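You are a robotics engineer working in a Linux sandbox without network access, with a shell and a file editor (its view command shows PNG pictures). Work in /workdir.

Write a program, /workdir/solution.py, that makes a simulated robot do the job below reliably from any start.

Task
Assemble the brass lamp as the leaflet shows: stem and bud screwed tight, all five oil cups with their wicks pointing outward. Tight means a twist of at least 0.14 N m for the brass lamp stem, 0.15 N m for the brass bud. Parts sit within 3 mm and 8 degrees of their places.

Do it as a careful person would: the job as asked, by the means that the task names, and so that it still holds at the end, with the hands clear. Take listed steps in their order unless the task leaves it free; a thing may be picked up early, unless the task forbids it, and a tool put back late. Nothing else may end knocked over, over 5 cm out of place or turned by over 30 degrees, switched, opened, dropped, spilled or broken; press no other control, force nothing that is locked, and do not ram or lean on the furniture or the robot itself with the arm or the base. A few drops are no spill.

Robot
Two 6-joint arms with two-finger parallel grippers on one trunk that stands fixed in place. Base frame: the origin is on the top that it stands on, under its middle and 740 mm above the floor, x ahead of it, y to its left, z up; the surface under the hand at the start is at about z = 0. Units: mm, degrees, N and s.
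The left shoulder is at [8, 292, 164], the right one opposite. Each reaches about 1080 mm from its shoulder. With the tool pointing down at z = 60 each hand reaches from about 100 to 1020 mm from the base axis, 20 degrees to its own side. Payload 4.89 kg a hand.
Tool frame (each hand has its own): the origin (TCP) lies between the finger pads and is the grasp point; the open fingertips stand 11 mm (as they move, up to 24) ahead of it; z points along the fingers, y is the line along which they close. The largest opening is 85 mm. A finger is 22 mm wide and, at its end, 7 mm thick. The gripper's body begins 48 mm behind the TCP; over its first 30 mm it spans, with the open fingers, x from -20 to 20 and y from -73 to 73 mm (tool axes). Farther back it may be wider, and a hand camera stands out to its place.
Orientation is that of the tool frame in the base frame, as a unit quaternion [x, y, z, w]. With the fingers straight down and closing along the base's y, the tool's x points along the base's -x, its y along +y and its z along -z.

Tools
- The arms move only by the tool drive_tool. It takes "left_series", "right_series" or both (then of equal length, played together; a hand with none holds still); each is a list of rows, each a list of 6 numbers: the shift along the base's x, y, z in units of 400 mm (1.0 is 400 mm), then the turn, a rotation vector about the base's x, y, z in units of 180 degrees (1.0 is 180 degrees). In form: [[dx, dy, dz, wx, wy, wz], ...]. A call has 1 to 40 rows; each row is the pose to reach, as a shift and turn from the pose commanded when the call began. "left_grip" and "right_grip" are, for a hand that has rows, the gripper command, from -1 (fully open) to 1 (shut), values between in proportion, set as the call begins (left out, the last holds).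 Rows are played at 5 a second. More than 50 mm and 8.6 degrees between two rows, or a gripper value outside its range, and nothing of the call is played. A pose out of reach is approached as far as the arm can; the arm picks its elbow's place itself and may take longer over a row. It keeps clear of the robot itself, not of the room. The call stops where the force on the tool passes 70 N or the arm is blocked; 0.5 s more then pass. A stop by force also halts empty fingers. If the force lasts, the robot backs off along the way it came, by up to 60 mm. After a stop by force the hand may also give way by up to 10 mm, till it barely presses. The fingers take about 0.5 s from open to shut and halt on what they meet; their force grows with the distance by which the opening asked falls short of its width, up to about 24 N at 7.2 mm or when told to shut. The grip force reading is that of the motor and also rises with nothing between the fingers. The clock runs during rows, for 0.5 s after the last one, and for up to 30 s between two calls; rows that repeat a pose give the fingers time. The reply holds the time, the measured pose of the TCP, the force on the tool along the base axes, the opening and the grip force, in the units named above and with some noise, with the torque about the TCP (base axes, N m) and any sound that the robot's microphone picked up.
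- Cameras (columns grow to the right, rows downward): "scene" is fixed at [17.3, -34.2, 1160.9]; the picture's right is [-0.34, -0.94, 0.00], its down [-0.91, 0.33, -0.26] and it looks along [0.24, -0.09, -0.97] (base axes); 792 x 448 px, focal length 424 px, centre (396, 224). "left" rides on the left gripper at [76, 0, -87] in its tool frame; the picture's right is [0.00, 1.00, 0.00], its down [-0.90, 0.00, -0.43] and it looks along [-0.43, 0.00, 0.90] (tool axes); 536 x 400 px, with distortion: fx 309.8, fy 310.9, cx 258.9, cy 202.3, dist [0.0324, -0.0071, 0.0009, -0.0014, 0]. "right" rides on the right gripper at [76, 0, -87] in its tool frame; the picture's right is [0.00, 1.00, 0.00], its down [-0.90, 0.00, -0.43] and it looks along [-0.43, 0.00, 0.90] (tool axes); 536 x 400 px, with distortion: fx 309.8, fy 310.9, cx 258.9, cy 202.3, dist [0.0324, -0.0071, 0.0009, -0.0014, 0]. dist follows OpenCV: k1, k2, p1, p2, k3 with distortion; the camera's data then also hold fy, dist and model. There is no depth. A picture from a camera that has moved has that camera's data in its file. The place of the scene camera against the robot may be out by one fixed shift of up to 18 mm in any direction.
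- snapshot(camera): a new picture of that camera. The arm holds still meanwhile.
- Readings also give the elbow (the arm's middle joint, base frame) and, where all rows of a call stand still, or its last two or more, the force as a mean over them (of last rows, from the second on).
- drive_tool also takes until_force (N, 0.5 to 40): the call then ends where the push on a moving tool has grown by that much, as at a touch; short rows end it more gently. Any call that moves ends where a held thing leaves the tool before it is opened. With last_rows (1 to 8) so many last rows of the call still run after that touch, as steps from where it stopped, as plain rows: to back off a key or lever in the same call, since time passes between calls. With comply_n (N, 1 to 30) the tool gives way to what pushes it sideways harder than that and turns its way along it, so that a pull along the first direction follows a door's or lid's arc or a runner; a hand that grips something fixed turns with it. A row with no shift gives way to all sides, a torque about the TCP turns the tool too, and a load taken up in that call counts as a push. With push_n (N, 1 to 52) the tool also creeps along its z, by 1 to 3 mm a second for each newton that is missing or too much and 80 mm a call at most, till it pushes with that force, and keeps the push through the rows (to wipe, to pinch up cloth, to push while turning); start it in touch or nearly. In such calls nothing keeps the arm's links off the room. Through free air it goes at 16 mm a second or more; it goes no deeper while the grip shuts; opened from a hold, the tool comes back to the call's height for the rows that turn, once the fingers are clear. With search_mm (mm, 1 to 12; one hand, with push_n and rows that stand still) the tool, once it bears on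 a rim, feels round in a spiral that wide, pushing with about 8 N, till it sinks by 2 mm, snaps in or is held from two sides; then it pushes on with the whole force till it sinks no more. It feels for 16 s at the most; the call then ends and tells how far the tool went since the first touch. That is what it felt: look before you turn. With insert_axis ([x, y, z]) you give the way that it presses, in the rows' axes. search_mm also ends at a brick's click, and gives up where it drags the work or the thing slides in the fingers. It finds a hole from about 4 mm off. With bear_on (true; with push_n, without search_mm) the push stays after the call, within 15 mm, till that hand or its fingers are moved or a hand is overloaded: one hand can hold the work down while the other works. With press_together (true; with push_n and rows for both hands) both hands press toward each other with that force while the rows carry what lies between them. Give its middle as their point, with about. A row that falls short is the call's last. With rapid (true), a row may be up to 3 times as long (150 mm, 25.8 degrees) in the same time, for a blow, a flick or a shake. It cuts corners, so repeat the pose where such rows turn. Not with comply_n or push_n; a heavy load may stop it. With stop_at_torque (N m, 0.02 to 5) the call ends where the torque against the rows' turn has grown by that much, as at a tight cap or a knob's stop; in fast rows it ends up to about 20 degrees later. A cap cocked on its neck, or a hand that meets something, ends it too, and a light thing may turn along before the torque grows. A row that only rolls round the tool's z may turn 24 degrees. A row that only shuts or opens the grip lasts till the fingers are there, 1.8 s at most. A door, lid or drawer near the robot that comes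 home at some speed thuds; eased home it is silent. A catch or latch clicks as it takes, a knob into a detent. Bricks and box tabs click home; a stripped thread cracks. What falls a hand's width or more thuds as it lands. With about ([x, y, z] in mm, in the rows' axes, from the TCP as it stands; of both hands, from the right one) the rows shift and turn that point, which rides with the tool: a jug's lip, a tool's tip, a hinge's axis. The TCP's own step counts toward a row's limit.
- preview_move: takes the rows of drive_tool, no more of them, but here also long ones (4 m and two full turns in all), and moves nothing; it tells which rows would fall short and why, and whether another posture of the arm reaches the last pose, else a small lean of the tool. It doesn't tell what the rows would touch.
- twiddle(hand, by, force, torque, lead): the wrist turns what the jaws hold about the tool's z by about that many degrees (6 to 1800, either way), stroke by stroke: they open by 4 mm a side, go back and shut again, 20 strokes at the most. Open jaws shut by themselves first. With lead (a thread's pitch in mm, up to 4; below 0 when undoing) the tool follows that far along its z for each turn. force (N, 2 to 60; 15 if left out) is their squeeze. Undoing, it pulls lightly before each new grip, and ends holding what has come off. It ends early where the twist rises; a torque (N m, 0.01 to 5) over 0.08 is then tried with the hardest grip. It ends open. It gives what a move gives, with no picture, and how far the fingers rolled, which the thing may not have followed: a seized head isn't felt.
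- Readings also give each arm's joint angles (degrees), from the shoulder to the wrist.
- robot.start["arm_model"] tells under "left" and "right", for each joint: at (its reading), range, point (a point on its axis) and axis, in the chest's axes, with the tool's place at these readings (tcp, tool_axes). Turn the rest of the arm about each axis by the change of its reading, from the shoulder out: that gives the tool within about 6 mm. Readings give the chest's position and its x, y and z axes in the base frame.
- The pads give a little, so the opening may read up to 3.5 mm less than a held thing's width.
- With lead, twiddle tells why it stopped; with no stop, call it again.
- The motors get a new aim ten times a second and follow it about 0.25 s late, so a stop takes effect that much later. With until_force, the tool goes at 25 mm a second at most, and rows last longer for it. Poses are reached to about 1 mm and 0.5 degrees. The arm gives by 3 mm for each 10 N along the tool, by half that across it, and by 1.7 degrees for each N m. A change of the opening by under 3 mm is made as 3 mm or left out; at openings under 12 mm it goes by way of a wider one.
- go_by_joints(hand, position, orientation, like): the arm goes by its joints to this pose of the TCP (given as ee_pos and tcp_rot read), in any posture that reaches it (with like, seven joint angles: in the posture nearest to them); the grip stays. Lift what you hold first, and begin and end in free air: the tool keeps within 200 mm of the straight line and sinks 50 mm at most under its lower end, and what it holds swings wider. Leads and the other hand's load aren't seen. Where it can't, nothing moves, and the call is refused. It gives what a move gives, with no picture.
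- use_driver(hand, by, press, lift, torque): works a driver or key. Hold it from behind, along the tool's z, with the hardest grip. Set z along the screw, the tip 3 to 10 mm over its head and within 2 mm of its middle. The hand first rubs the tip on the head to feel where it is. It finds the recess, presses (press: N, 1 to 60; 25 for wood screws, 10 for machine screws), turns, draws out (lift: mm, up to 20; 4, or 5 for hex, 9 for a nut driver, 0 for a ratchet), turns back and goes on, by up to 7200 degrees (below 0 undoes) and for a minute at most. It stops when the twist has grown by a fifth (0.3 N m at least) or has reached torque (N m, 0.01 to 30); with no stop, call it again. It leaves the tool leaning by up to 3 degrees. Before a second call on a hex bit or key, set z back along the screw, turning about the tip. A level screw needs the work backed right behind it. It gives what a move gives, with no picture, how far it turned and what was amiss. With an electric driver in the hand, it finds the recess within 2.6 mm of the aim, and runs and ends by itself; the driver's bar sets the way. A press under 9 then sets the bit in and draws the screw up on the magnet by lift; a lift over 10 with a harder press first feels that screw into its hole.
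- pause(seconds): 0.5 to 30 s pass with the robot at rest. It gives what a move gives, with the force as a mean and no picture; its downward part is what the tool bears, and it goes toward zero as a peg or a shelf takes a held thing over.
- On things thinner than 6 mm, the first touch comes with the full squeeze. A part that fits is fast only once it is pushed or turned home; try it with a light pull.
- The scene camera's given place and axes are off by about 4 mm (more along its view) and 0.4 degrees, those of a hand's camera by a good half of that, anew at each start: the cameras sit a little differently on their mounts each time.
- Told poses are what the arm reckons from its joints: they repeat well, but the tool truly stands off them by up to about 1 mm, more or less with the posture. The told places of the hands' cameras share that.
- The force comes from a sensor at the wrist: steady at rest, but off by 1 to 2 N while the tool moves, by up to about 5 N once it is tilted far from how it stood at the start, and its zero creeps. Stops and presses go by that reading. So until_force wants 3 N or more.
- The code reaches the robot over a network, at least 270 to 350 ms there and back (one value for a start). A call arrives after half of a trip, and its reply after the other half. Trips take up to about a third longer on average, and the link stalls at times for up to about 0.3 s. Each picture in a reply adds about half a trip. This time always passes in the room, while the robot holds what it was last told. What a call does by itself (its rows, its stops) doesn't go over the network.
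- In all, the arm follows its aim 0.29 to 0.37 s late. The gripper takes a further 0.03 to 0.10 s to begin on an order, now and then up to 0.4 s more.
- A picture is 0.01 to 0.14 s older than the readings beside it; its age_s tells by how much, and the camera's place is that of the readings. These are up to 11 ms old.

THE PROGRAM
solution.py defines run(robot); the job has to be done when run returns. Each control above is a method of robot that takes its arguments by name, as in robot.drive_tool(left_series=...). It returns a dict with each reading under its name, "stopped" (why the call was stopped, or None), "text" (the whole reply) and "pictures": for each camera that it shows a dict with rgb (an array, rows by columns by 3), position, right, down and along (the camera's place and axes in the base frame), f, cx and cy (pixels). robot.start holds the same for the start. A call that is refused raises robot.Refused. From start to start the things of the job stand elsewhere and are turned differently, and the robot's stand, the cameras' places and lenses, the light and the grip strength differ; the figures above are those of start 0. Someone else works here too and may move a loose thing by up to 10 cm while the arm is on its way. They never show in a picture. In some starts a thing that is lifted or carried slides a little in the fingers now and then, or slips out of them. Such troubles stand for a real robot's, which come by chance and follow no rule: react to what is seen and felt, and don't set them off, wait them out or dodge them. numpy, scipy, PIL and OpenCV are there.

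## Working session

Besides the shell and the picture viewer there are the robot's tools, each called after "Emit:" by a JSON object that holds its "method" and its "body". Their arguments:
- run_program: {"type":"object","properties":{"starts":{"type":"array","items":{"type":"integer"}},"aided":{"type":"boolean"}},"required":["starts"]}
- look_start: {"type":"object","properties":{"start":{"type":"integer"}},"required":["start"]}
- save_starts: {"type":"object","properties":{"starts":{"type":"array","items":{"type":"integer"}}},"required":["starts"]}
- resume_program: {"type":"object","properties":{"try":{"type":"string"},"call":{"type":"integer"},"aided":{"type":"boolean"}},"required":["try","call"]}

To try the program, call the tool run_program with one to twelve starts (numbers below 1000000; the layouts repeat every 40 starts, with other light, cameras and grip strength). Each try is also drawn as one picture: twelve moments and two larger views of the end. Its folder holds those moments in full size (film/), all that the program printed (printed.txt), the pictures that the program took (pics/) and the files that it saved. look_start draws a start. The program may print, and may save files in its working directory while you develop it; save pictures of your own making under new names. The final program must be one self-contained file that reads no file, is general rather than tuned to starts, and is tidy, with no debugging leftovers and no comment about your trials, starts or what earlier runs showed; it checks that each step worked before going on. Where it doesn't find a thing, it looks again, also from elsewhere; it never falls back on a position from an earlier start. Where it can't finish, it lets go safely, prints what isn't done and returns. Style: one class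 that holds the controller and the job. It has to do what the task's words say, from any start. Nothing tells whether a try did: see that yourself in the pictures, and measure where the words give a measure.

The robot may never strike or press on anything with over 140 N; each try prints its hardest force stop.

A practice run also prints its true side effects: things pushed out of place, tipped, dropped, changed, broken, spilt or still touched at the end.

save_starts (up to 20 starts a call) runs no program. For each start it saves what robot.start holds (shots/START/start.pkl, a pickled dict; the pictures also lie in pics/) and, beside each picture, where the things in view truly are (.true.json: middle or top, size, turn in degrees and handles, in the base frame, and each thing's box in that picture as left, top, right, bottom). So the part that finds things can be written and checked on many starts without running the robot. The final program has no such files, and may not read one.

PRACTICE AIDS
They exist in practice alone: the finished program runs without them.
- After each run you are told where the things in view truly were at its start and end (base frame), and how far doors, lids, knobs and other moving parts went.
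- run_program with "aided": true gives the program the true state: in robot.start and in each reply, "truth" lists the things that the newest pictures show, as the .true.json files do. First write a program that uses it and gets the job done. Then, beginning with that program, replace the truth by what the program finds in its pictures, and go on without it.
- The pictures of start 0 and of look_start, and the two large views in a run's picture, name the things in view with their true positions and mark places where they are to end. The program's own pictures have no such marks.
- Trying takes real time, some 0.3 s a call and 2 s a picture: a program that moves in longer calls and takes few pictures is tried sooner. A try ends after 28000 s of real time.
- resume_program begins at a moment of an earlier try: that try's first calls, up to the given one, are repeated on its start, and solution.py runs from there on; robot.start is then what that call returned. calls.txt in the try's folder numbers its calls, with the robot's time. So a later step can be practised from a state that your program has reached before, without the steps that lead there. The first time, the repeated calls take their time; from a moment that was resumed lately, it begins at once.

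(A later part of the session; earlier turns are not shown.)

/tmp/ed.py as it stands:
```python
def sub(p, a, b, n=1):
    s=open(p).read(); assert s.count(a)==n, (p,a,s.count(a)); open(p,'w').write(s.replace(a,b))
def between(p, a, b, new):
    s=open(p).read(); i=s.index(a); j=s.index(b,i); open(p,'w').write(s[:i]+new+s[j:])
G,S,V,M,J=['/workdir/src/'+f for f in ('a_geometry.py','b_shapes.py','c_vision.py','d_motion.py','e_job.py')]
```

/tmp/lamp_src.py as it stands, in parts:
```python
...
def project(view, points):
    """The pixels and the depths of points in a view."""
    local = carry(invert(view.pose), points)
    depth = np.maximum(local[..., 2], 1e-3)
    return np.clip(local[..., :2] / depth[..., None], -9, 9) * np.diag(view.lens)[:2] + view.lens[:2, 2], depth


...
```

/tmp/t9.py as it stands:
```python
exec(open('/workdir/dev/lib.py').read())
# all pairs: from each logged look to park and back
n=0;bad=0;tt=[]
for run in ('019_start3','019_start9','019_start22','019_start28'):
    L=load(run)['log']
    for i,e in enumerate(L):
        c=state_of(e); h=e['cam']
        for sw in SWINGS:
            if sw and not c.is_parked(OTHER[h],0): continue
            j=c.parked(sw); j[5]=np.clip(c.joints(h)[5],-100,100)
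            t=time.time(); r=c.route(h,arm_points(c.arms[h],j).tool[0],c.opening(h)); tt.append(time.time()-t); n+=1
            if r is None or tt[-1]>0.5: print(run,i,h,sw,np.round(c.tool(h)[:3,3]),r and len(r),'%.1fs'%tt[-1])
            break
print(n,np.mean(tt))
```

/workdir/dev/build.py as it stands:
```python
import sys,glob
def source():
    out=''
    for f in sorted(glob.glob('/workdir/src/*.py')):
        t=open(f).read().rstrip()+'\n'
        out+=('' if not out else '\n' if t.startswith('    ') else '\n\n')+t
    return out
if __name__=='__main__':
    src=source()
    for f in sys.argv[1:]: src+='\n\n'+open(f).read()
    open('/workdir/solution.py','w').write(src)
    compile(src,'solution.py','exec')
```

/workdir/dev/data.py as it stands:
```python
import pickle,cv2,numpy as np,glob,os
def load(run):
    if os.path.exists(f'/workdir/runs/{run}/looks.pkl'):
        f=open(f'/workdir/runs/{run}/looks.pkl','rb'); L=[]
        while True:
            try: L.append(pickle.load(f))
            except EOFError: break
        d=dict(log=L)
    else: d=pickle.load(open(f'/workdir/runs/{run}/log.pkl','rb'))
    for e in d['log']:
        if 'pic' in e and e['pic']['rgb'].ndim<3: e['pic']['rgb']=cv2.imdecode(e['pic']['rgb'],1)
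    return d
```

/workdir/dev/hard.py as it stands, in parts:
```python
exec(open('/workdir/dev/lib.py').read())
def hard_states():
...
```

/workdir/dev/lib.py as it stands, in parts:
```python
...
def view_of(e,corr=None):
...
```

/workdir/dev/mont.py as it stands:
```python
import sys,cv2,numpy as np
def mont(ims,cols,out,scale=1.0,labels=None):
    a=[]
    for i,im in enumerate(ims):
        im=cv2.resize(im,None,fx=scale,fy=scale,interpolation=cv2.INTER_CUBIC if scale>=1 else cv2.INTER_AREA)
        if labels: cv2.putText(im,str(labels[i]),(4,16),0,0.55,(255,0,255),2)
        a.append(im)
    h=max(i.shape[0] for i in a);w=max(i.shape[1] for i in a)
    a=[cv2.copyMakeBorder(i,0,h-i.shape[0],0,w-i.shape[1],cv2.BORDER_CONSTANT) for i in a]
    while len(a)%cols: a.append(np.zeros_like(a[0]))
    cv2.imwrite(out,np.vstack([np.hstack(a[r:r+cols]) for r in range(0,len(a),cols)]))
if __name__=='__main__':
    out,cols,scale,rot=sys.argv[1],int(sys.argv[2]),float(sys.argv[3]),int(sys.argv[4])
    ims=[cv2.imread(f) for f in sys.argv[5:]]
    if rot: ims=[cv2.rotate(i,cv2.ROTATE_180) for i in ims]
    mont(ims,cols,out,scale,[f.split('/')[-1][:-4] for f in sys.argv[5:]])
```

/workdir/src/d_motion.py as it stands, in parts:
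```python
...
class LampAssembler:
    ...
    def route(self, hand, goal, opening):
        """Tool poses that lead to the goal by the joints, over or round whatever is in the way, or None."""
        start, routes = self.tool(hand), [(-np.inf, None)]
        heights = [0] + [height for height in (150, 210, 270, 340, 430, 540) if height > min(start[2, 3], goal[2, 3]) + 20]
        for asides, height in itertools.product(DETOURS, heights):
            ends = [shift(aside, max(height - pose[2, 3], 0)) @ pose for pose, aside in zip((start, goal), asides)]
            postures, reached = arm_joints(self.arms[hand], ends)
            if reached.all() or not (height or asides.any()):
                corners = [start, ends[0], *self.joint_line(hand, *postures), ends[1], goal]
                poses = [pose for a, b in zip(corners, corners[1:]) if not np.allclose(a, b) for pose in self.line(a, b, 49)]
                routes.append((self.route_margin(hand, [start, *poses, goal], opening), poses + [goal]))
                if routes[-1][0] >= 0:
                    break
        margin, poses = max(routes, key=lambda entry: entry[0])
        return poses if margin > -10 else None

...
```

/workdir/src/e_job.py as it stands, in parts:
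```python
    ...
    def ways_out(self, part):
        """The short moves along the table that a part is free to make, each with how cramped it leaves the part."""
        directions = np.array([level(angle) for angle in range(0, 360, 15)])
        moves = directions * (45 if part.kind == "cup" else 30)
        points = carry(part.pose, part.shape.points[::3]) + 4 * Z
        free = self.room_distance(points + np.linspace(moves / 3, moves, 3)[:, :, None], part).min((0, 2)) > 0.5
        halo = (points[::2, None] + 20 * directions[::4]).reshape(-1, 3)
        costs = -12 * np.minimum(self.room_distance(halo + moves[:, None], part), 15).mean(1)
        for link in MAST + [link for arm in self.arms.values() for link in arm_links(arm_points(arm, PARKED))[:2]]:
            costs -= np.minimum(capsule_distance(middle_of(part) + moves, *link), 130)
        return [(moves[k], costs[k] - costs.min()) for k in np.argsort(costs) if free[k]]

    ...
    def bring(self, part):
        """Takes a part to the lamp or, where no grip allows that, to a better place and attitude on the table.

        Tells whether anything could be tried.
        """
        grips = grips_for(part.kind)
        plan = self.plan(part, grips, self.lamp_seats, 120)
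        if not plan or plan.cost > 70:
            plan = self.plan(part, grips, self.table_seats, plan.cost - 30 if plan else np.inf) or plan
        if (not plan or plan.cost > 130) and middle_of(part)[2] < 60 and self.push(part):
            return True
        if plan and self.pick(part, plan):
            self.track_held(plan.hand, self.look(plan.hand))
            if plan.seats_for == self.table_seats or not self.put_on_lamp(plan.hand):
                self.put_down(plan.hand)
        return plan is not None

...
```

Emit:
{"method": "run_program", "body": {"starts": [8,17,20,38,22,2], "aided": true}}

```text
start 8: the program ran to its end; ended at 270 s after 79 calls; force stops 0; side effects: none; picture: runs/022_start8/film.png
truly, at the start (base frame, mm): brass lamp foot middle [309.0, -15.0, 24.0], turned -77.0 degrees; five-armed brass bracket middle [344.0, 266.0, 33.0], turned -79.0 degrees; brass oil cup middle [330.0, -467.0, 9.0], turned -88.0 degrees; brass oil cup middle [164.0, -332.0, 9.0], turned -167.0 degrees; brass oil cup middle [321.0, -311.0, 24.0], turned -92.0 degrees; brass oil cup middle [128.0, -103.0, 15.0], turned 109.0 degrees; brass oil cup middle [599.0, -314.0, 15.0], turned -13.0 degrees; brass lamp stem middle [236.0, 173.0, 80.0], turned -79.0 degrees; brass bud middle [214.0, 280.0, 42.0], turned -79.0 degrees; brass lamp leaflet middle [609.0, -33.0, 133.0], turned -88.0 degrees; oil cup board middle [324.0, -331.0, 10.0], turned -92.0 degrees
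truly, at the end (base frame, mm): brass lamp foot middle [309.0, -15.0, 24.0], turned -77.0 degrees; five-armed brass bracket middle [344.0, 266.0, 33.0], turned -79.0 degrees; brass oil cup middle [330.0, -467.0, 9.0], turned -88.0 degrees; brass oil cup middle [171.0, 6.0, 15.0], turned 180.0 degrees; brass oil cup middle [321.0, -311.0, 24.0], turned -92.0 degrees; brass oil cup middle [128.0, -103.0, 15.0], turned 109.0 degrees; brass oil cup middle [599.0, -314.0, 15.0], turned -13.0 degrees; brass lamp stem middle [236.0, 173.0, 80.0], turned -79.0 degrees; brass bud middle [214.0, 280.0, 42.0], turned -79.0 degrees
Not done; still to go on the lamp: stem, bracket, bud, cup, cup, cup, cup, cup
cpu 62 s, 300 MB, 24 looks

start 17: the program ran to its end; ended at 388 s after 111 calls; force stops 0; side effects: none; picture: runs/022_start17/film.png
truly, at the start (base frame, mm): brass lamp foot middle [280.0, -19.0, 24.0], turned -95.0 degrees; five-armed brass bracket middle [343.0, 286.0, 33.0], turned -99.0 degrees; brass oil cup middle [162.0, -258.0, 9.0], turned -83.0 degrees; brass oil cup middle [159.0, -355.0, 9.0], turned -114.0 degrees; brass oil cup middle [326.0, -283.0, 24.0], turned -90.0 degrees; brass oil cup middle [321.0, -150.0, 9.0], turned -148.0 degrees; brass oil cup middle [518.0, -275.0, 15.0], turned -5.0 degrees; brass lamp stem middle [209.0, 235.0, 80.0], turned -99.0 degrees; brass lamp leaflet middle [606.0, 6.0, 133.0], turned -90.0 degrees; oil cup board middle [331.0, -303.0, 10.0], turned -90.0 degrees
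truly, at the end (base frame, mm): brass lamp foot middle [280.0, -19.0, 24.0], turned -95.0 degrees; five-armed brass bracket middle [343.0, 286.0, 33.0], turned -99.0 degrees; brass oil cup middle [162.0, -258.0, 9.0], turned -83.0 degrees; brass oil cup middle [151.0, 91.0, 9.0], turned -94.0 degrees; brass oil cup middle [326.0, -283.0, 24.0], turned -90.0 degrees; brass oil cup middle [321.0, -150.0, 9.0], turned -148.0 degrees; brass oil cup middle [518.0, -275.0, 15.0], turned -5.0 degrees; brass lamp stem middle [209.0, 235.0, 80.0], turned -99.0 degrees
Not done; still to go on the lamp: stem, bracket, bud, cup, cup, cup, cup, cup
cpu 81 s, 303 MB, 33 looks

start 20: the program ran to its end; ended at 413 s after 125 calls; force stops 0; side effects: none; picture: runs/022_start20/film.png
truly, at the start (base frame, mm): brass lamp foot middle [274.0, 79.0, 24.0], turned -91.0 degrees; five-armed brass bracket middle [352.0, 389.0, 33.0], turned -92.0 degrees; brass oil cup middle [177.0, -363.0, 9.0], turned -8.0 degrees; brass oil cup middle [165.0, -202.0, 15.0], turned 105.0 degrees; brass oil cup middle [321.0, -230.0, 24.0], turned -86.0 degrees; brass oil cup middle [403.0, -175.0, 24.0], turned -86.0 degrees; brass oil cup middle [371.0, -95.0, 15.0], turned -18.0 degrees; brass lamp stem middle [226.0, 323.0, 80.0], turned -92.0 degrees; brass bud middle [230.0, 433.0, 42.0], turned -92.0 degrees; brass lamp leaflet middle [611.0, 42.0, 133.0], turned -91.0 degrees; oil cup board middle [327.0, -250.0, 10.0], turned -86.0 degrees
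truly, at the end (base frame, mm): brass lamp foot middle [274.0, 79.0, 24.0], turned -91.0 degrees; five-armed brass bracket middle [352.0, 389.0, 33.0], turned -92.0 degrees; brass oil cup middle [158.0, -70.0, 9.0], turned -54.0 degrees; brass oil cup middle [165.0, -202.0, 15.0], turned 105.0 degrees; brass oil cup middle [321.0, -230.0, 24.0], turned -86.0 degrees; brass oil cup middle [403.0, -175.0, 24.0], turned -86.0 degrees; brass oil cup middle [371.0, -95.0, 15.0], turned -18.0 degrees; brass lamp stem middle [226.0, 323.0, 80.0], turned -92.0 degrees; brass bud middle [230.0, 433.0, 42.0], turned -92.0 degrees
Not done; still to go on the lamp: stem, bracket, bud, cup, cup, cup, cup, cup
cpu 84 s, 290 MB, 36 looks

start 38: the program ran to its end; ended at 303 s after 97 calls; force stops 0; side effects: none; picture: runs/022_start38/film.png
truly, at the start (base frame, mm): brass lamp foot middle [287.0, 22.0, 24.0], turned -83.0 degrees; five-armed brass bracket middle [354.0, 330.0, 33.0], turned -86.0 degrees; brass oil cup middle [105.0, -41.0, 15.0], turned -45.0 degrees; brass oil cup middle [162.0, -290.0, 14.0], turned 52.0 degrees; brass oil cup middle [361.0, -116.0, 15.0], turned -20.0 degrees; brass oil cup middle [440.0, -79.0, 15.0], turned 158.0 degrees; brass lamp stem middle [235.0, 252.0, 80.0], turned -86.0 degrees; brass bud middle [228.0, 362.0, 42.0], turned -86.0 degrees; brass lamp leaflet middle [607.0, 4.0, 133.0], turned -88.0 degrees; oil cup board middle [328.0, -259.0, 10.0], turned -93.0 degrees; stem board middle [315.0, 327.0, 16.0], turned -86.0 degrees
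truly, at the end (base frame, mm): brass lamp foot middle [287.0, 22.0, 24.0], turned -83.0 degrees; five-armed brass bracket middle [354.0, 330.0, 33.0], turned -86.0 degrees; brass oil cup middle [105.0, -41.0, 15.0], turned -45.0 degrees; brass oil cup middle [175.0, 120.0, 15.0], turned 89.0 degrees; brass oil cup middle [324.0, -238.0, 24.0], turned -93.0 degrees; brass oil cup middle [361.0, -116.0, 15.0], turned -20.0 degrees; brass oil cup middle [440.0, -79.0, 15.0], turned 158.0 degrees; brass lamp stem middle [235.0, 252.0, 80.0], turned -86.0 degrees; brass bud middle [228.0, 362.0, 42.0], turned -86.0 degrees
Not done; still to go on the lamp: stem, bracket, bud, cup, cup, cup, cup, cup
cpu 64 s, 297 MB, 30 looks

start 22: the program ran to its end; ended at 330 s after 104 calls; force stops 0; side effects: none; picture: runs/022_start22/film.png
truly, at the start (base frame, mm): brass lamp foot middle [268.0, -150.0, 24.0], turned -110.0 degrees; five-armed brass bracket middle [341.0, 200.0, 33.0], turned -82.0 degrees; brass oil cup middle [439.0, -228.0, 15.0], turned 42.0 degrees; brass oil cup middle [181.0, -472.0, 14.0], turned 137.0 degrees; brass oil cup middle [328.0, -394.0, 24.0], turned -89.0 degrees; brass oil cup middle [51.0, -240.0, 15.0], turned -61.0 degrees; brass oil cup middle [491.0, -441.0, 15.0], turned -69.0 degrees; brass lamp stem middle [228.0, 113.0, 80.0], turned -82.0 degrees; brass bud middle [212.0, 222.0, 42.0], turned -82.0 degrees; brass lamp leaflet middle [598.0, -114.0, 133.0], turned -89.0 degrees; oil cup board middle [333.0, -414.0, 10.0], turned -89.0 degrees; stem board middle [302.0, 194.0, 16.0], turned -82.0 degrees
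truly, at the end (base frame, mm): brass lamp foot middle [268.0, -150.0, 24.0], turned -110.0 degrees; brass oil cup middle [439.0, -228.0, 15.0], turned 42.0 degrees; brass oil cup middle [170.0, -536.0, 9.0], turned 155.0 degrees; brass oil cup middle [328.0, -394.0, 24.0], turned -89.0 degrees; brass oil cup middle [51.0, -240.0, 15.0], turned -61.0 degrees; brass oil cup middle [491.0, -441.0, 15.0], turned -69.0 degrees; brass bud middle [212.0, 222.0, 42.0], turned -82.0 degrees
Not done; still to go on the lamp: stem, bracket, bud, cup, cup, cup, cup, cup
cpu 83 s, 306 MB, 35 looks

start 2: the program ran to its end; ended at 249 s after 72 calls; force stops 0; side effects: none; picture: runs/022_start2/film.png
truly, at the start (base frame, mm): brass lamp foot middle [249.0, -18.0, 24.0], turned -66.0 degrees; five-armed brass bracket middle [312.0, 264.0, 33.0], turned -98.0 degrees; brass oil cup middle [2.0, -164.0, 15.0], turned 30.0 degrees; brass oil cup middle [297.0, -453.0, 9.0], turned -39.0 degrees; brass oil cup middle [276.0, -295.0, 24.0], turned -90.0 degrees; brass oil cup middle [394.0, -125.0, 15.0], turned -158.0 degrees; brass oil cup middle [248.0, -177.0, 15.0], turned 36.0 degrees; brass lamp stem middle [179.0, 211.0, 80.0], turned -98.0 degrees; brass bud middle [194.0, 320.0, 42.0], turned -98.0 degrees; brass lamp leaflet middle [554.0, -41.0, 133.0], turned -92.0 degrees; oil cup board middle [280.0, -315.0, 10.0], turned -90.0 degrees
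truly, at the end (base frame, mm): brass lamp foot middle [249.0, -18.0, 24.0], turned -66.0 degrees; five-armed brass bracket middle [312.0, 264.0, 33.0], turned -98.0 degrees; brass oil cup middle [2.0, -164.0, 15.0], turned 30.0 degrees; brass oil cup middle [381.0, -4.0, 15.0], turned 0.0 degrees; brass oil cup middle [276.0, -295.0, 24.0], turned -90.0 degrees; brass oil cup middle [394.0, -125.0, 15.0], turned -158.0 degrees; brass oil cup middle [248.0, -177.0, 15.0], turned 36.0 degrees; brass lamp stem middle [179.0, 211.0, 80.0], turned -98.0 degrees; brass bud middle [194.0, 320.0, 42.0], turned -98.0 degrees
Not done; still to go on the lamp: stem, bracket, bud, cup, cup, cup, cup, cup
cpu 70 s, 298 MB, 24 looks
```

```bash
cd /workdir; for s in 8 17 20 38 22 2; do echo "== $s"; python3 dev/brief.py 022_start$s 95 | grep -v -E "plan: None|look_about|> push" | awk '{ if ($0 ~ /plan: push/) {last=$0} else { if (last) print last; last=""; print } }' | cut -c1-120; done
```

```text
== 8
161 examine = cup[169.9 -345.2 2.2] L47.5 Y94.2 <truth [164.0, -332.0, 9.0] tilt 47>
161 plan: plan(left sw1 cost 152 pitch 30 w42 op51 table_seats)
161 plan: push(left sw0 cost 57 move [-12.4 46.4 0. ])
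205 push = True
220 examine = cup[152.4 -309.8 1.2] L47.1 Y102.0 <truth [147.0, -297.0, 9.0] tilt 47>
220 plan: plan(right sw0 cost 47 pitch -15 w42 op51 table_seats)
266 choose_seat: None  touch 42.3
== 17
136 examine = cup[177.6 -359.3 7.7] L41.5 Y-65.6 <truth [159.0, -355.0, 9.0] tilt 47>
136 plan: plan(left sw1 cost 98 pitch -45 w51 op66 table_seats)
136 plan: push(left sw0 cost 65 move [-13.7 51.2 0. ])
147 reach_for = False
147 push = True
167 examine = cup[173.3 -358.5 1.2] L48.0 Y152.3 <truth [159.0, -355.0, 9.0] tilt 47>
167 plan: plan(left sw0 cost 181 pitch -60 w42 op51 table_seats)
167 plan: push(left sw0 cost 89 move [-13.7 51.2 0. ])
231 push = True
264 examine = cup[151.9 -325.7 1.5] L47.8 Y-178.0 <truth [139.0, -320.0, 9.0] tilt 47>
264 plan: plan(left sw1 cost 167 pitch 60 w42 op51 table_seats)
264 plan: push(left sw1 cost 53 move [-26.5 45.9 0. ])
321 push = True
341 examine = cup[125. -290.5 2. ] L47.0 Y-158.6 <truth [112.0, -288.0, 9.0] tilt 47>
341 plan: plan(left sw1 cost 89 pitch 60 w42 op51 table_seats)
380 choose_seat: None  touch 37.4
== 20
136 examine = cup[181.4 -351.4 1.1] L47.5 Y-76.9 <truth [177.0, -363.0, 9.0] tilt 47>
136 plan: push(left sw0 cost 49 move [-11.1 41.5 0. ])
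190 push = True
205 examine = cup[160.9 -330.3 1.6] L48.1 Y-49.3 <truth [162.0, -343.0, 9.0] tilt 47>
205 plan: push(left sw0 cost 64 move [-11.1 41.5 0. ])
248 push = True
264 examine = cup[144.9 -307.7 1.9] L47.5 Y-45.6 <truth [152.0, -319.0, 9.0] tilt 47>
264 plan: plan(left sw1 cost 173 pitch -75 w42 op51 table_seats)
264 plan: push(left sw1 cost 62 move [-11.1 41.5 0. ])
340 push = True
360 examine = cup[132.2 -275.4 1.2] L47.2 Y-41.1 <truth [141.0, -286.0, 9.0] tilt 47>
360 plan: plan(right sw0 cost 59 pitch 75 w42 op58 table_seats)
408 choose_seat: None  touch 34.4
== 38
142 examine = cup[169.9 -285.6 1.4] L47.0 Y-58.1 <truth [162.0, -290.0, 14.0] tilt 47>
142 plan: plan(left sw1 cost 75 pitch 75 w42 op58 table_seats)
142 plan: push(left sw0 cost 37 move [0. 53. 0.])
194 push = True
203 examine = cup[170.5 -263.6 1.6] L46.9 Y-8.2 <truth [171.0, -254.0, 14.0] tilt 47>
203 plan: push(right sw0 cost 48 move [-37.5 37.5 0. ])
252 push = True
264 examine = cup[138.7 -229.5 2. ] L47.8 Y-4.3 <truth [139.0, -220.0, 14.0] tilt 47>
264 plan: plan(right sw0 cost 26 pitch -30 w42 op58 table_seats)
298 choose_seat: None  touch 41.0
== 22
132 examine = cup[189.5 -476.7 1.1] L48.3 Y-147.9 <truth [181.0, -472.0, 14.0] tilt 47>
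132 plan: plan(right sw0 cost 99 pitch 90 w42 op58 table_seats)
132 plan: push(right sw0 cost 57 move [-12.4 -46.4 0. ])
149 reach_for = False  touch 46.3
149 push = True
154 examine = cup[188.6 -476.9 0.9] L47.4 Y71.3 <truth [182.0, -465.0, 10.0] tilt 47>
154 plan: push(left sw0 cost 72 move [-0. -43. 0.])
210 push = True
220 examine = cup[174.9 -500.2 1.7] L47.5 Y48.0 <truth [174.0, -487.0, 10.0] tilt 47>
220 plan: push(left sw0 cost 77 move [-11.1 -41.5 0. ])
276 push = True
288 examine = cup[159.9 -514.2 1.5] L47.3 Y63.0 <truth [169.0, -503.0, 9.0] tilt 47>
288 plan: push(right sw0 cost 52 move [-0. -43. 0.])
320 push = True
320 choose_seat: None
== 2
132 examine = cup[307.8 -442.8 2.1] L47.3 Y-119.3 <truth [297.0, -453.0, 9.0] tilt 47>
132 plan: plan(right sw0 cost 56 pitch 45 w42 op51 table_seats)
132 plan: push(right sw0 cost 47 move [-24. -41.6 0. ])
195 push = True
208 examine = cup[282.6 -478. 1.5] L47.2 Y-118.2 <truth [274.0, -488.0, 9.0] tilt 47>
208 plan: plan(right sw0 cost 25 pitch 45 w42 op58 table_seats)
244 choose_seat: None  touch 38.1
```

```bash
cd /workdir && cat > /tmp/e33.py <<'EOF'
exec(open('/tmp/ed.py').read())
sub(J,'moves = directions * (45 if part.kind == "cup" else 30)','moves = directions * (55 if part.kind == "cup" else 30)')
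sub(J,'plan.cost > 130','plan.cost > 110')
sub(M,'''        heights = [0] + [height for height in (150, 210, 270, 340, 430, 540) if height > min(start[2, 3], goal[2, 3]) + 20]
''','''        low, high = sorted((start[2, 3], goal[2, 3]))
        heights = [min(high, 230), 0] + [height for height in (150, 210, 270, 340, 430, 540) if height > low + 20]
''')
EOF
python3 /tmp/e33.py && python3 dev/build.py dev/trace.py && timeout 500 python3 /tmp/t9.py | tail -5
```

```text
019_start22 30 left 0.0 [ 417. -368.  222.] 31 0.7s
019_start22 31 left 0.0 [ 218. -452.  222.] 24 1.6s
019_start28 30 left 0.0 [ 417. -367.  222.] 31 0.8s
019_start28 31 left 0.0 [ 220. -452.  223.] 24 1.6s
462 0.04426279728546803
```

Emit:
{"method": "run_program", "body": {"starts": [17,8,20,38,2,7], "aided": true}}

```text
start 17: the program ran to its end; ended at 1200 s after 342 calls; force stops 0; side effects: none; picture: runs/023_start17/film.png
truly, at the start (base frame, mm): brass lamp foot middle [280.0, -19.0, 24.0], turned -95.0 degrees; five-armed brass bracket middle [343.0, 286.0, 33.0], turned -99.0 degrees; brass oil cup middle [162.0, -258.0, 9.0], turned -83.0 degrees; brass oil cup middle [159.0, -355.0, 9.0], turned -114.0 degrees; brass oil cup middle [326.0, -283.0, 24.0], turned -90.0 degrees; brass oil cup middle [321.0, -150.0, 9.0], turned -148.0 degrees; brass oil cup middle [518.0, -275.0, 15.0], turned -5.0 degrees; brass lamp stem middle [209.0, 235.0, 80.0], turned -99.0 degrees; brass lamp leaflet middle [606.0, 6.0, 133.0], turned -90.0 degrees; oil cup board middle [331.0, -303.0, 10.0], turned -90.0 degrees
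truly, at the end (base frame, mm): brass lamp foot middle [279.0, -15.0, 24.0], turned -104.0 degrees; five-armed brass bracket middle [277.0, -9.0, 134.0], turned -162.0 degrees; brass oil cup middle [255.0, -83.0, 145.0], turned -19.0 degrees; brass oil cup middle [338.0, 28.0, 145.0], turned 126.0 degrees; brass oil cup middle [256.0, 55.0, 145.0], turned -162.0 degrees; brass oil cup middle [206.0, -15.0, 145.0], turned -90.0 degrees; brass oil cup middle [337.0, -58.0, 145.0], turned 53.0 degrees; brass lamp stem middle [279.0, -15.0, 96.0], turned -138.0 degrees; brass bud middle [279.0, -15.0, 169.0], turned 84.0 degrees
The lamp is assembled.
cpu 136 s, 391 MB, 97 looks

start 8: the program ran to its end; ended at 1122 s after 314 calls; force stops 0; side effects: none; picture: runs/023_start8/film.png
truly, at the start (base frame, mm): brass lamp foot middle [309.0, -15.0, 24.0], turned -77.0 degrees; five-armed brass bracket middle [344.0, 266.0, 33.0], turned -79.0 degrees; brass oil cup middle [330.0, -467.0, 9.0], turned -88.0 degrees; brass oil cup middle [164.0, -332.0, 9.0], turned -167.0 degrees; brass oil cup middle [321.0, -311.0, 24.0], turned -92.0 degrees; brass oil cup middle [128.0, -103.0, 15.0], turned 109.0 degrees; brass oil cup middle [599.0, -314.0, 15.0], turned -13.0 degrees; brass lamp stem middle [236.0, 173.0, 80.0], turned -79.0 degrees; brass bud middle [214.0, 280.0, 42.0], turned -79.0 degrees; brass lamp leaflet middle [609.0, -33.0, 133.0], turned -88.0 degrees; oil cup board middle [324.0, -331.0, 10.0], turned -92.0 degrees
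truly, at the end (base frame, mm): brass lamp foot middle [308.0, -16.0, 24.0], turned -80.0 degrees; five-armed brass bracket middle [302.0, -16.0, 134.0], turned -93.0 degrees; brass oil cup middle [368.0, 23.0, 145.0], turned 126.0 degrees; brass oil cup middle [289.0, 53.0, 145.0], turned -165.0 degrees; brass oil cup middle [282.0, -85.0, 145.0], turned -20.0 degrees; brass oil cup middle [364.0, -62.0, 145.0], turned 51.0 degrees; brass oil cup middle [235.0, -13.0, 145.0], turned -93.0 degrees; brass lamp stem middle [308.0, -16.0, 96.0], turned -80.0 degrees; brass bud middle [308.0, -16.0, 169.0], turned -113.0 degrees
The lamp is assembled.
cpu 139 s, 397 MB, 99 looks

start 20: the program ran to its end; ended at 1173 s after 364 calls; force stops 0; side effects: none; picture: runs/023_start20/film.png
truly, at the start (base frame, mm): brass lamp foot middle [274.0, 79.0, 24.0], turned -91.0 degrees; five-armed brass bracket middle [352.0, 389.0, 33.0], turned -92.0 degrees; brass oil cup middle [177.0, -363.0, 9.0], turned -8.0 degrees; brass oil cup middle [165.0, -202.0, 15.0], turned 105.0 degrees; brass oil cup middle [321.0, -230.0, 24.0], turned -86.0 degrees; brass oil cup middle [403.0, -175.0, 24.0], turned -86.0 degrees; brass oil cup middle [371.0, -95.0, 15.0], turned -18.0 degrees; brass lamp stem middle [226.0, 323.0, 80.0], turned -92.0 degrees; brass bud middle [230.0, 433.0, 42.0], turned -92.0 degrees; brass lamp leaflet middle [611.0, 42.0, 133.0], turned -91.0 degrees; oil cup board middle [327.0, -250.0, 10.0], turned -86.0 degrees
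truly, at the end (base frame, mm): brass lamp foot middle [272.0, 81.0, 24.0], turned -101.0 degrees; five-armed brass bracket middle [269.0, 86.0, 134.0], turned -161.0 degrees; brass oil cup middle [248.0, 149.0, 145.0], turned -162.0 degrees; brass oil cup middle [330.0, 123.0, 145.0], turned 126.0 degrees; brass oil cup middle [198.0, 80.0, 145.0], turned -90.0 degrees; brass oil cup middle [331.0, 38.0, 145.0], turned 54.0 degrees; brass oil cup middle [249.0, 12.0, 145.0], turned -19.0 degrees; brass lamp stem middle [272.0, 81.0, 96.0], turned -128.0 degrees; brass bud middle [272.0, 81.0, 169.0], turned 143.0 degrees
truly, parts that move: brown carton left top flap turns from 90 (shut) to 0 (open) degrees: 0 at the start, 0 to 0 on the way, 0 at the end
The lamp is assembled.
cpu 136 s, 389 MB, 103 looks

start 38: the program ran to its end; ended at 1055 s after 326 calls; force stops 0; side effects: none; picture: runs/023_start38/film.png
truly, at the start (base frame, mm): brass lamp foot middle [287.0, 22.0, 24.0], turned -83.0 degrees; five-armed brass bracket middle [354.0, 330.0, 33.0], turned -86.0 degrees; brass oil cup middle [105.0, -41.0, 15.0], turned -45.0 degrees; brass oil cup middle [162.0, -290.0, 14.0], turned 52.0 degrees; brass oil cup middle [361.0, -116.0, 15.0], turned -20.0 degrees; brass oil cup middle [440.0, -79.0, 15.0], turned 158.0 degrees; brass lamp stem middle [235.0, 252.0, 80.0], turned -86.0 degrees; brass bud middle [228.0, 362.0, 42.0], turned -86.0 degrees; brass lamp leaflet middle [607.0, 4.0, 133.0], turned -88.0 degrees; oil cup board middle [328.0, -259.0, 10.0], turned -93.0 degrees; stem board middle [315.0, 327.0, 16.0], turned -86.0 degrees
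truly, at the end (base frame, mm): brass lamp foot middle [286.0, 22.0, 24.0], turned -85.0 degrees; five-armed brass bracket middle [285.0, 27.0, 134.0], turned -162.0 degrees; brass oil cup middle [214.0, 22.0, 145.0], turned -90.0 degrees; brass oil cup middle [264.0, 90.0, 145.0], turned -161.0 degrees; brass oil cup middle [345.0, -21.0, 145.0], turned 54.0 degrees; brass oil cup middle [264.0, -47.0, 145.0], turned -18.0 degrees; brass oil cup middle [346.0, 64.0, 145.0], turned 126.0 degrees; brass lamp stem middle [286.0, 22.0, 96.0], turned -118.0 degrees; brass bud middle [286.0, 22.0, 169.0], turned -109.0 degrees
The lamp is assembled.
cpu 126 s, 389 MB, 91 looks

start 2: the program ran to its end; ended at 1060 s after 316 calls; force stops 0; side effects: none; picture: runs/023_start2/film.png
truly, at the start (base frame, mm): brass lamp foot middle [249.0, -18.0, 24.0], turned -66.0 degrees; five-armed brass bracket middle [312.0, 264.0, 33.0], turned -98.0 degrees; brass oil cup middle [2.0, -164.0, 15.0], turned 30.0 degrees; brass oil cup middle [297.0, -453.0, 9.0], turned -39.0 degrees; brass oil cup middle [276.0, -295.0, 24.0], turned -90.0 degrees; brass oil cup middle [394.0, -125.0, 15.0], turned -158.0 degrees; brass oil cup middle [248.0, -177.0, 15.0], turned 36.0 degrees; brass lamp stem middle [179.0, 211.0, 80.0], turned -98.0 degrees; brass bud middle [194.0, 320.0, 42.0], turned -98.0 degrees; brass lamp leaflet middle [554.0, -41.0, 133.0], turned -92.0 degrees; oil cup board middle [280.0, -315.0, 10.0], turned -90.0 degrees
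truly, at the end (base frame, mm): brass lamp foot middle [248.0, -16.0, 24.0], turned -76.0 degrees; five-armed brass bracket middle [246.0, -10.0, 134.0], turned -163.0 degrees; brass oil cup middle [226.0, 55.0, 145.0], turned -163.0 degrees; brass oil cup middle [175.0, -14.0, 145.0], turned -92.0 degrees; brass oil cup middle [224.0, -84.0, 145.0], turned -19.0 degrees; brass oil cup middle [308.0, 27.0, 145.0], turned 125.0 degrees; brass oil cup middle [306.0, -59.0, 145.0], turned 53.0 degrees; brass lamp stem middle [248.0, -16.0, 96.0], turned -131.0 degrees; brass bud middle [248.0, -16.0, 169.0], turned -119.0 degrees
The lamp is assembled.
cpu 131 s, 402 MB, 100 looks

start 7: the program ran to its end; ended at 1934 s after 567 calls; force stops 0; side effects: samai cup on the floor; picture: runs/023_start7/film.png
truly, at the start (base frame, mm): brass lamp foot middle [271.0, -12.0, 24.0], turned -74.0 degrees; five-armed brass bracket middle [333.0, 249.0, 33.0], turned -82.0 degrees; brass oil cup middle [417.0, 52.0, 15.0], turned 125.0 degrees; brass oil cup middle [330.0, -173.0, 14.0], turned 52.0 degrees; brass oil cup middle [325.0, -295.0, 24.0], turned -90.0 degrees; brass oil cup middle [610.0, -256.0, 15.0], turned -90.0 degrees; brass lamp stem middle [220.0, 162.0, 80.0], turned -82.0 degrees; brass bud middle [204.0, 271.0, 42.0], turned -82.0 degrees; brass lamp leaflet middle [599.0, 10.0, 133.0], turned -87.0 degrees; stem board middle [294.0, 243.0, 16.0], turned -82.0 degrees; oil cup board middle [330.0, -315.0, 10.0], turned -90.0 degrees
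truly, at the end (base frame, mm): brass lamp foot middle [271.0, -11.0, 24.0], turned -75.0 degrees; five-armed brass bracket middle [265.0, -12.0, 134.0], turned -84.0 degrees; brass oil cup middle [324.0, 37.0, 145.0], turned 133.0 degrees; brass oil cup middle [241.0, 54.0, 145.0], turned -156.0 degrees; brass oil cup middle [199.0, -19.0, 145.0], turned -84.0 degrees; brass oil cup middle [256.0, -83.0, 145.0], turned -17.0 degrees; brass lamp stem middle [271.0, -11.0, 96.0], turned -82.0 degrees; brass bud middle [271.0, -11.0, 169.0], turned -91.0 degrees
Not done; still to go on the lamp: cup
cpu 291 s, 366 MB, 188 looks
```

```bash
cd /workdir; python3 dev/brief.py 023_start7 330 1250 | grep -v -E "misfit|twiddle|screw = True" | cut -c1-125 | head -70; python3 -c "
import pickle
L=pickle.load(open('dev/layouts.pkl','rb'))
for t in L[7]: print(t['name'],t['centre'],t.get('tilt'))
print([ (s,sum(t['name'].endswith('cup') for t in L[s])) for s in range(40) if sum(t['name'].endswith('cup') for t in L[s])!=5])"
```

```text
340 examine = None
340 > look_about [337. 249.8 25.7]
356 look_about = None
410 examine = bracket[337.4 249.5 19.9] L0.0 Y43.9 <err [-1.9 -0.4 -0.1] -0>
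410 plan: plan(right sw0 cost 3 pitch 0 w30 op48 lamp_seats)
446 insert = True  touch 157.6
457 examine = bracket[270. -11.5 120.5] L0.2 Y35.7 <err [-1.4 0.5 -0.5] -0>
480 examine = bud[203.7 270. 21.5] L0.0 Y-2.6 <err [-0.3 -1. 1.5]>
480 plan: plan(left sw0 cost 3 pitch 15 w26 op44 lamp_seats)
513 insert = True  touch 185.6
525 examine = bud[271.4 -11.7 152.3] L0.0 Y2.6 <err [0.4 -0.7 0.3]>
525 plan: plan(left sw0 cost 0 pitch 0 w26 op44 )
671 examine = bud[271.2 -11.3 147.5] L0.0 Y0.5 <err [0.2 -0.3 0.5]>
686 examine = cup[414.2 48.8 0. ] L0.0 Y35.0 <err [0.9 -0.6 0. ] -0>
686 plan: plan(left sw0 cost 3 pitch 0 w42 op58 lamp_seats)
723 insert = True  touch 162.9
735 examine = cup[325.5 28.2 129.9] L0.0 Y37.0 <err [0.1 -0.1 -0.1] -0>
748 examine = cup[327.7 -182.7 2.1] L47.7 Y-17.7 <truth [330.0, -173.0, 14.0] tilt 47>
748 plan: plan(left sw0 cost 29 pitch 45 w42 op58 lamp_seats)
787 insert = True  touch 164.2
802 examine = cup[249.3 52.3 129.8] L0.0 Y108.5 <err [0.8 -0.5 -0.2] -1>
815 examine = cup[330.5 -295.6 8.9] L0.0 Y-179.7 <err [1. -0.6 -0.1] 0>
815 plan: plan(left sw0 cost 13 pitch 0 w42 op58 lamp_seats)
864 insert = True  touch 177.9 177.8 178.0 178.1 168.3
876 examine = cup[203.7 -12.5 130.1] L0.0 Y-179.4 <err [0.2 -0.6 0.1] -0>
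896 examine = None
896 > look_about [58.7 -308.6 21.4]
926 look_about = None
940 examine = cup[612.9 -254.9 -0.1] L0.0 Y179.9 <err [-1.6 1.1 -0.1] -0>
940 plan: plan(right sw0 cost 10 pitch 15 w42 op58 lamp_seats)
979 insert = True  touch 162.9
990 examine = cup[250. -76.1 129.8] L0.0 Y-107.2 <err [-1.4 -0.4 -0.2] -0>
1016 examine = cup[-0.2 -287.4 28.5] L178.8 Y63.0 <truth [2.0, -283.0, 15.0] tilt 180>
1016 plan: None
1016 plan: None
1016 > push cup[-0.2 -287.4 28.5] L178.8 Y63.0 <truth [2.0, -283.0, 15.0] tilt 180>
1016 plan: push(right sw0 cost 96 move [-26.5 45.9 0. ])
1016 plan: None
1016 plan: push(right sw0 cost 91 move [-37.5 37.5 0. ])
1016 plan: push(right sw0 cost 90 move [0. 53. 0.])
1016 plan: None
1016 plan: None
1016 plan: push(left sw1 cost 81 move [-51.2 13.7 0. ])
1016 plan: None
1042 play (left, [17]) = False | [38.6, -288.2, 38.3] F [-1.2, 1.3, 0.8] op 0.0
1044 play (left, [7]) = False | [58.4, -262.8, 79.2] F [-1.1, 0.5, 0.5] op 0.0
1044 reach_for = False
1044 push = True
1061 examine = cup[-0.2 -287.3 28.3] L179.1 Y62.5 <truth [2.0, -283.0, 15.0] tilt 180>
1061 plan: None
1061 plan: None
1061 > push cup[-0.2 -287.3 28.3] L179.1 Y62.5 <truth [2.0, -283.0, 15.0] tilt 180>
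1061 plan: push(right sw0 cost 90 move [-26.5 45.9 0. ])
1061 plan: None
1061 plan: push(right sw0 cost 86 move [-37.5 37.5 0. ])
1061 plan: push(right sw0 cost 85 move [0. 53. 0.])
1061 plan: None
1061 plan: None
1061 plan: None
1061 plan: None
1098 > look_about [0.1 -234.2 11.4]
1112 look_about = None
1112 push = True
1141 examine = cup[11.5 -261.4 28.7] L179.3 Y60.6 <truth [14.0, -257.0, 15.0] tilt 180>
1141 plan: None
1141 plan: plan(right sw0 cost 200 pitch 165 w8 op24 table_seats)
1141 > push cup[11.5 -261.4 28.7] L179.3 Y60.6 <truth [14.0, -257.0, 15.0] tilt 180>
1141 plan: push(right sw0 cost 70 move [-16.3 60.9 0. ])
1141 plan: None
1141 plan: None
brass lamp foot [271.0, -12.0, 24.0] 0
five-armed brass bracket [333.0, 249.0, 33.0] 0
brass oil cup [417.0, 52.0, 15.0] 0
brass oil cup [330.0, -173.0, 14.0] 47
brass oil cup [325.0, -295.0, 24.0] 0
brass oil cup [610.0, -256.0, 15.0] 0
brass lamp stem [220.0, 162.0, 80.0] 0
brass bud [204.0, 271.0, 42.0] 0
brass lamp leaflet [599.0, 10.0, 133.0] 0
stem board [294.0, 243.0, 16.0] 0
oil cup board [330.0, -315.0, 10.0] 0
[(0, 4), (1, 3), (4, 4), (5, 4), (6, 4), (7, 4), (12, 4), (13, 4), (24, 4), (25, 4), (26, 4), (32, 3), (34, 4), (38, 4)]
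```

View /workdir/runs/023_start7/film.png

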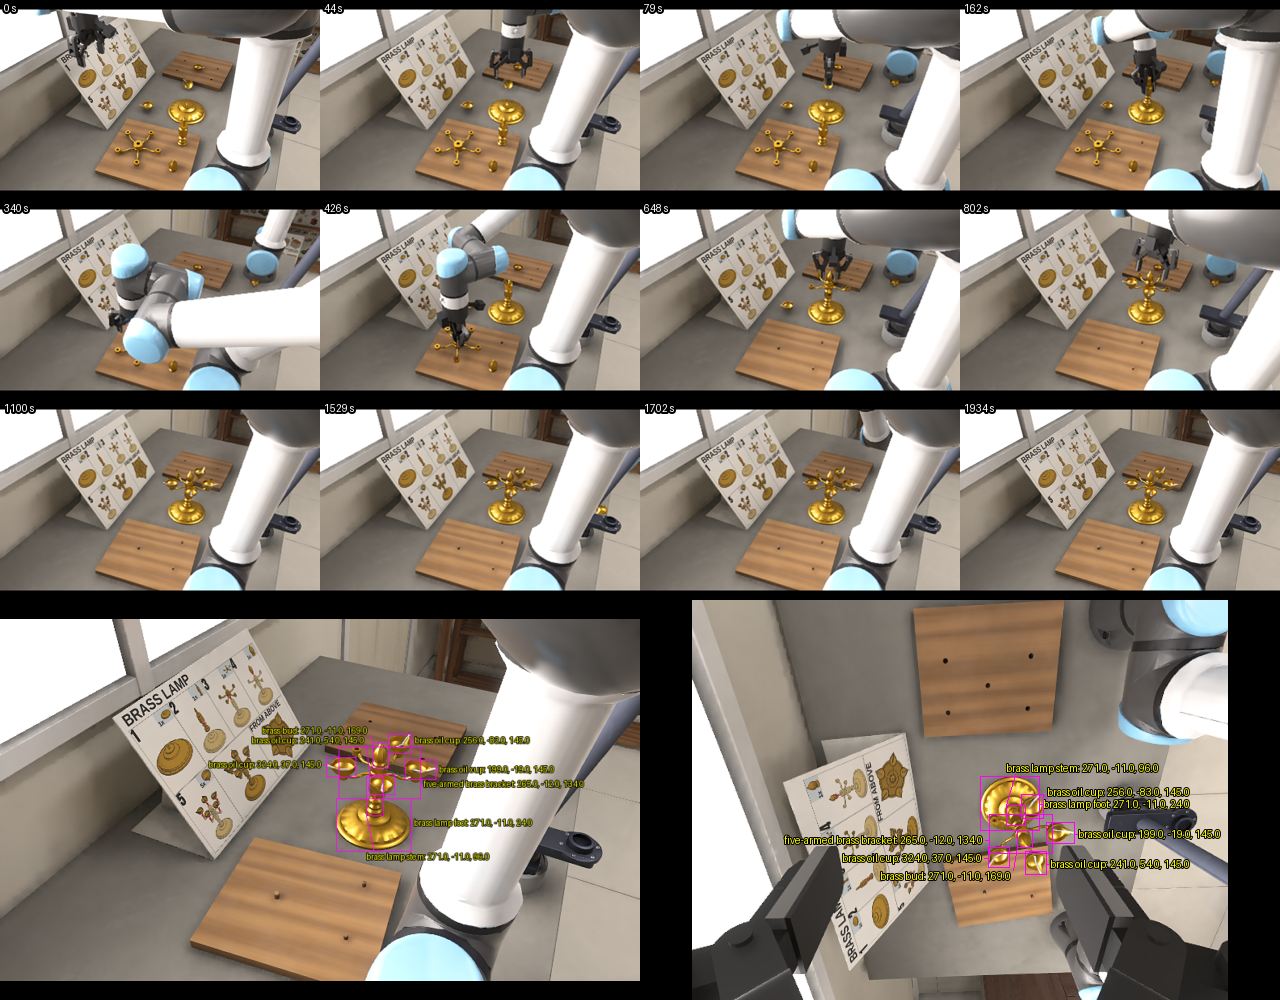

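```bash
cd /workdir && python3 dev/brief.py 023_start7 1140 1750 | grep -v -E "plan: None|> push" | awk '{ if ($0 ~ /plan: push/) {last=$0} else { if (last) print last; last=""; print } }' | cut -c1-125 | head -50; python3 -c "
import pickle
L=pickle.load(open('dev/layouts.pkl','rb'))
import collections
print(collections.Counter(t['tilt'] for s in range(40) for t in L[s] if t['name'].endswith('cup')))
for s in range(40):
  for t in L[s]:
    if t['name'].endswith('cup') and (t['centre'][0]<110 or t['tilt']>60): print(s,t['centre'],t['tilt'],end=' | ')
"
```

```text
1141 examine = cup[11.5 -261.4 28.7] L179.3 Y60.6 <truth [14.0, -257.0, 15.0] tilt 180>
1141 plan: plan(right sw0 cost 200 pitch 165 w8 op24 table_seats)
1141 plan: push(left sw1 cost 61 move [-45.9 26.5 0. ])
1177 > look_about [-34.2 -234.9 11.8]
1202 look_about = None
1202 push = True
1211 examine = cup[-26.1 -240.6 27.7] L179.8 Y63.3 <truth [-24.0, -237.0, 15.0] tilt 180>
1211 plan: plan(right sw0 cost 183 pitch -165 w8 op24 table_seats)
1211 plan: push(right sw0 cost 51 move [50.2 29. 0. ])
1248 > look_about [24.1 -211.6 10.8]  touch 32.8
1263 look_about = None
1263 push = True
1271 examine = cup[-1.7 -233.2 27.7] L179.6 Y62.7 <truth [0.0, -229.0, 15.0] tilt 180>
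1271 plan: plan(right sw0 cost 180 pitch -165 w8 op24 table_seats)
1271 plan: push(right sw0 cost 50 move [41. 41. 0.])
1307 > look_about [39.3 -192.1 10.8]
1327 look_about = None
1327 push = True
1338 examine = cup[31. -200.8 28.1] L179.9 Y61.1 <truth [34.0, -197.0, 15.0] tilt 180>
1338 plan: plan(right sw0 cost 172 pitch -165 w8 op24 table_seats)
1338 plan: push(right sw0 cost 28 move [-51.2 13.7 0. ])
1363 > look_about [-20.2 -187.1 11.2]
1378 look_about = None
1378 push = True
1392 examine = cup[-14.2 -189.4 28.2] L179.6 Y62.0 <truth [-11.0, -185.0, 15.0] tilt 180>
1392 plan: plan(right sw0 cost 172 pitch -165 w8 op24 table_seats)
1392 plan: push(right sw0 cost 31 move [-53. 0. 0.])
1425 > look_about [-67.2 -189.3 11.4]
1440 look_about = None
1440 push = True
1496 examine = cup[-58.2 -189. 28.3] L179.5 Y62.1 <truth [-55.0, -185.0, 15.0] tilt 180>
1496 plan: plan(right sw0 cost 175 pitch -165 w8 op24 table_seats)
1496 plan: push(right sw0 cost 35 move [-51.2 -13.7 0. ])
1523 > look_about [-109.2 -202.6 11.5]  touch 33.7
1542 look_about = None
1542 push = True
1559 examine = cup[-69.1 -191.4 28.8] L179.7 Y61.6 <truth [-66.0, -187.0, 15.0] tilt 180>
1559 plan: plan(right sw0 cost 176 pitch -165 w8 op24 table_seats)
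1559 plan: push(right sw0 cost 40 move [-50.2 29. 0. ])
1592 > look_about [-119.2 -162.4 12. ]  touch 36.7
1607 look_about = None
1607 push = True
1638 > look_about (80,-170,20)
1660 look_about = None
1660 > look_about (520,-330,20)
1674 look_about = None
1674 > look_about (200,-560,20)
1706 look_about = None
1706 > look_about (470,0,20)
1721 look_about = None
Counter({0: 130, 47: 54})
2 [2.0, -164.0, 15.0] 0 | 3 [96.0, -185.0, 15.0] 0 | 13 [97.0, -188.0, 15.0] 0 | 14 [82.0, -272.0, 15.0] 0 | 16 [58.0, -130.0, 15.0] 0 | 18 [97.0, -201.0, 15.0] 0 | 19 [105.0, -165.0, 15.0] 0 | 19 [84.0, 120.0, 15.0] 0 | 22 [51.0, -240.0, 15.0] 0 | 28 [32.0, -189.0, 15.0] 0 | 29 [95.0, -54.0, 15.0] 0 | 31 [56.0, -267.0, 15.0] 0 | 37 [54.0, -267.0, 15.0] 0 | 37 [90.0, -23.0, 15.0] 0 | 38 [105.0, -41.0, 15.0] 0 | 
```

```bash
cd /workdir && cat > /tmp/t22.py <<'EOF'
exec(open('/workdir/dev/lib.py').read())
L=load('023_start7')['log']; last=None; ims=[]
for k,e in enumerate(L[:110]):
    c=[(t['centre'],t['tilt']) for t in e['truth'] if t['name'].endswith('cup') and t['centre'][0]<150]
    if c and (c!=last or k<20): print(k,round(e['reading']['time']),e['cam'],c,[np.round(t[1][:3,3]) for t in e['loose'] if t[1][0,3]<150])
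    last=c or last
for k,e in enumerate(L[:100]):
    v=view_of(e,e['corr']); px,d=project(v,np.array([30,-290,15.]))
    if 0<px[0]<536 and 0<px[1]<400 and d>50 and len(ims)<12:
        im=cv2.resize(e['pic']['rgb'][...,::-1].copy(),(402,300)); cv2.putText(im,'#%d t%d'%(k,e['reading']['time']),(5,20),0,0.6,(0,0,255),2); ims.append(im)
while len(ims)%4: ims.append(0*ims[0])
cv2.imwrite('/tmp/m.png',np.vstack([np.hstack(ims[i:i+4]) for i in range(0,len(ims),4)]))
EOF
python3 /tmp/t22.py
```

```text
1 16 left [([64.0, -298.0, 15.0], 0)] []
2 20 left [([64.0, -298.0, 15.0], 0)] []
4 29 left [([64.0, -298.0, 15.0], 0)] []
5 38 right [([64.0, -298.0, 15.0], 0)] []
6 44 right [([64.0, -298.0, 15.0], 0)] []
7 48 right [([64.0, -298.0, 15.0], 0)] []
8 53 right [([64.0, -298.0, 15.0], 0)] []
9 66 right [([64.0, -298.0, 15.0], 0)] []
10 79 left [([64.0, -298.0, 15.0], 0)] []
11 83 left [([64.0, -298.0, 15.0], 0)] []
12 87 left [([64.0, -298.0, 15.0], 0)] []
13 92 left [([64.0, -298.0, 15.0], 0)] []
14 125 left [([64.0, -298.0, 15.0], 0)] [array([  60., -309.,  -11.])]
15 130 left [([64.0, -298.0, 15.0], 0)] [array([  60., -309.,  -11.])]
16 135 left [([64.0, -298.0, 15.0], 0)] [array([  60., -309.,  -11.])]
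17 150 left [([64.0, -298.0, 15.0], 0)] [array([  60., -309.,  -11.])]
18 153 left [([64.0, -298.0, 15.0], 0)] [array([  60., -309.,  -11.])]
19 158 left [([64.0, -298.0, 15.0], 0)] [array([  60., -309.,  -11.])]
79 892 left [([2.0, -283.0, 15.0], 180)] [array([  60., -309.,  -11.])]
98 1100 right [([14.0, -257.0, 15.0], 180)] []
104 1179 left [([-24.0, -237.0, 15.0], 180)] []
```

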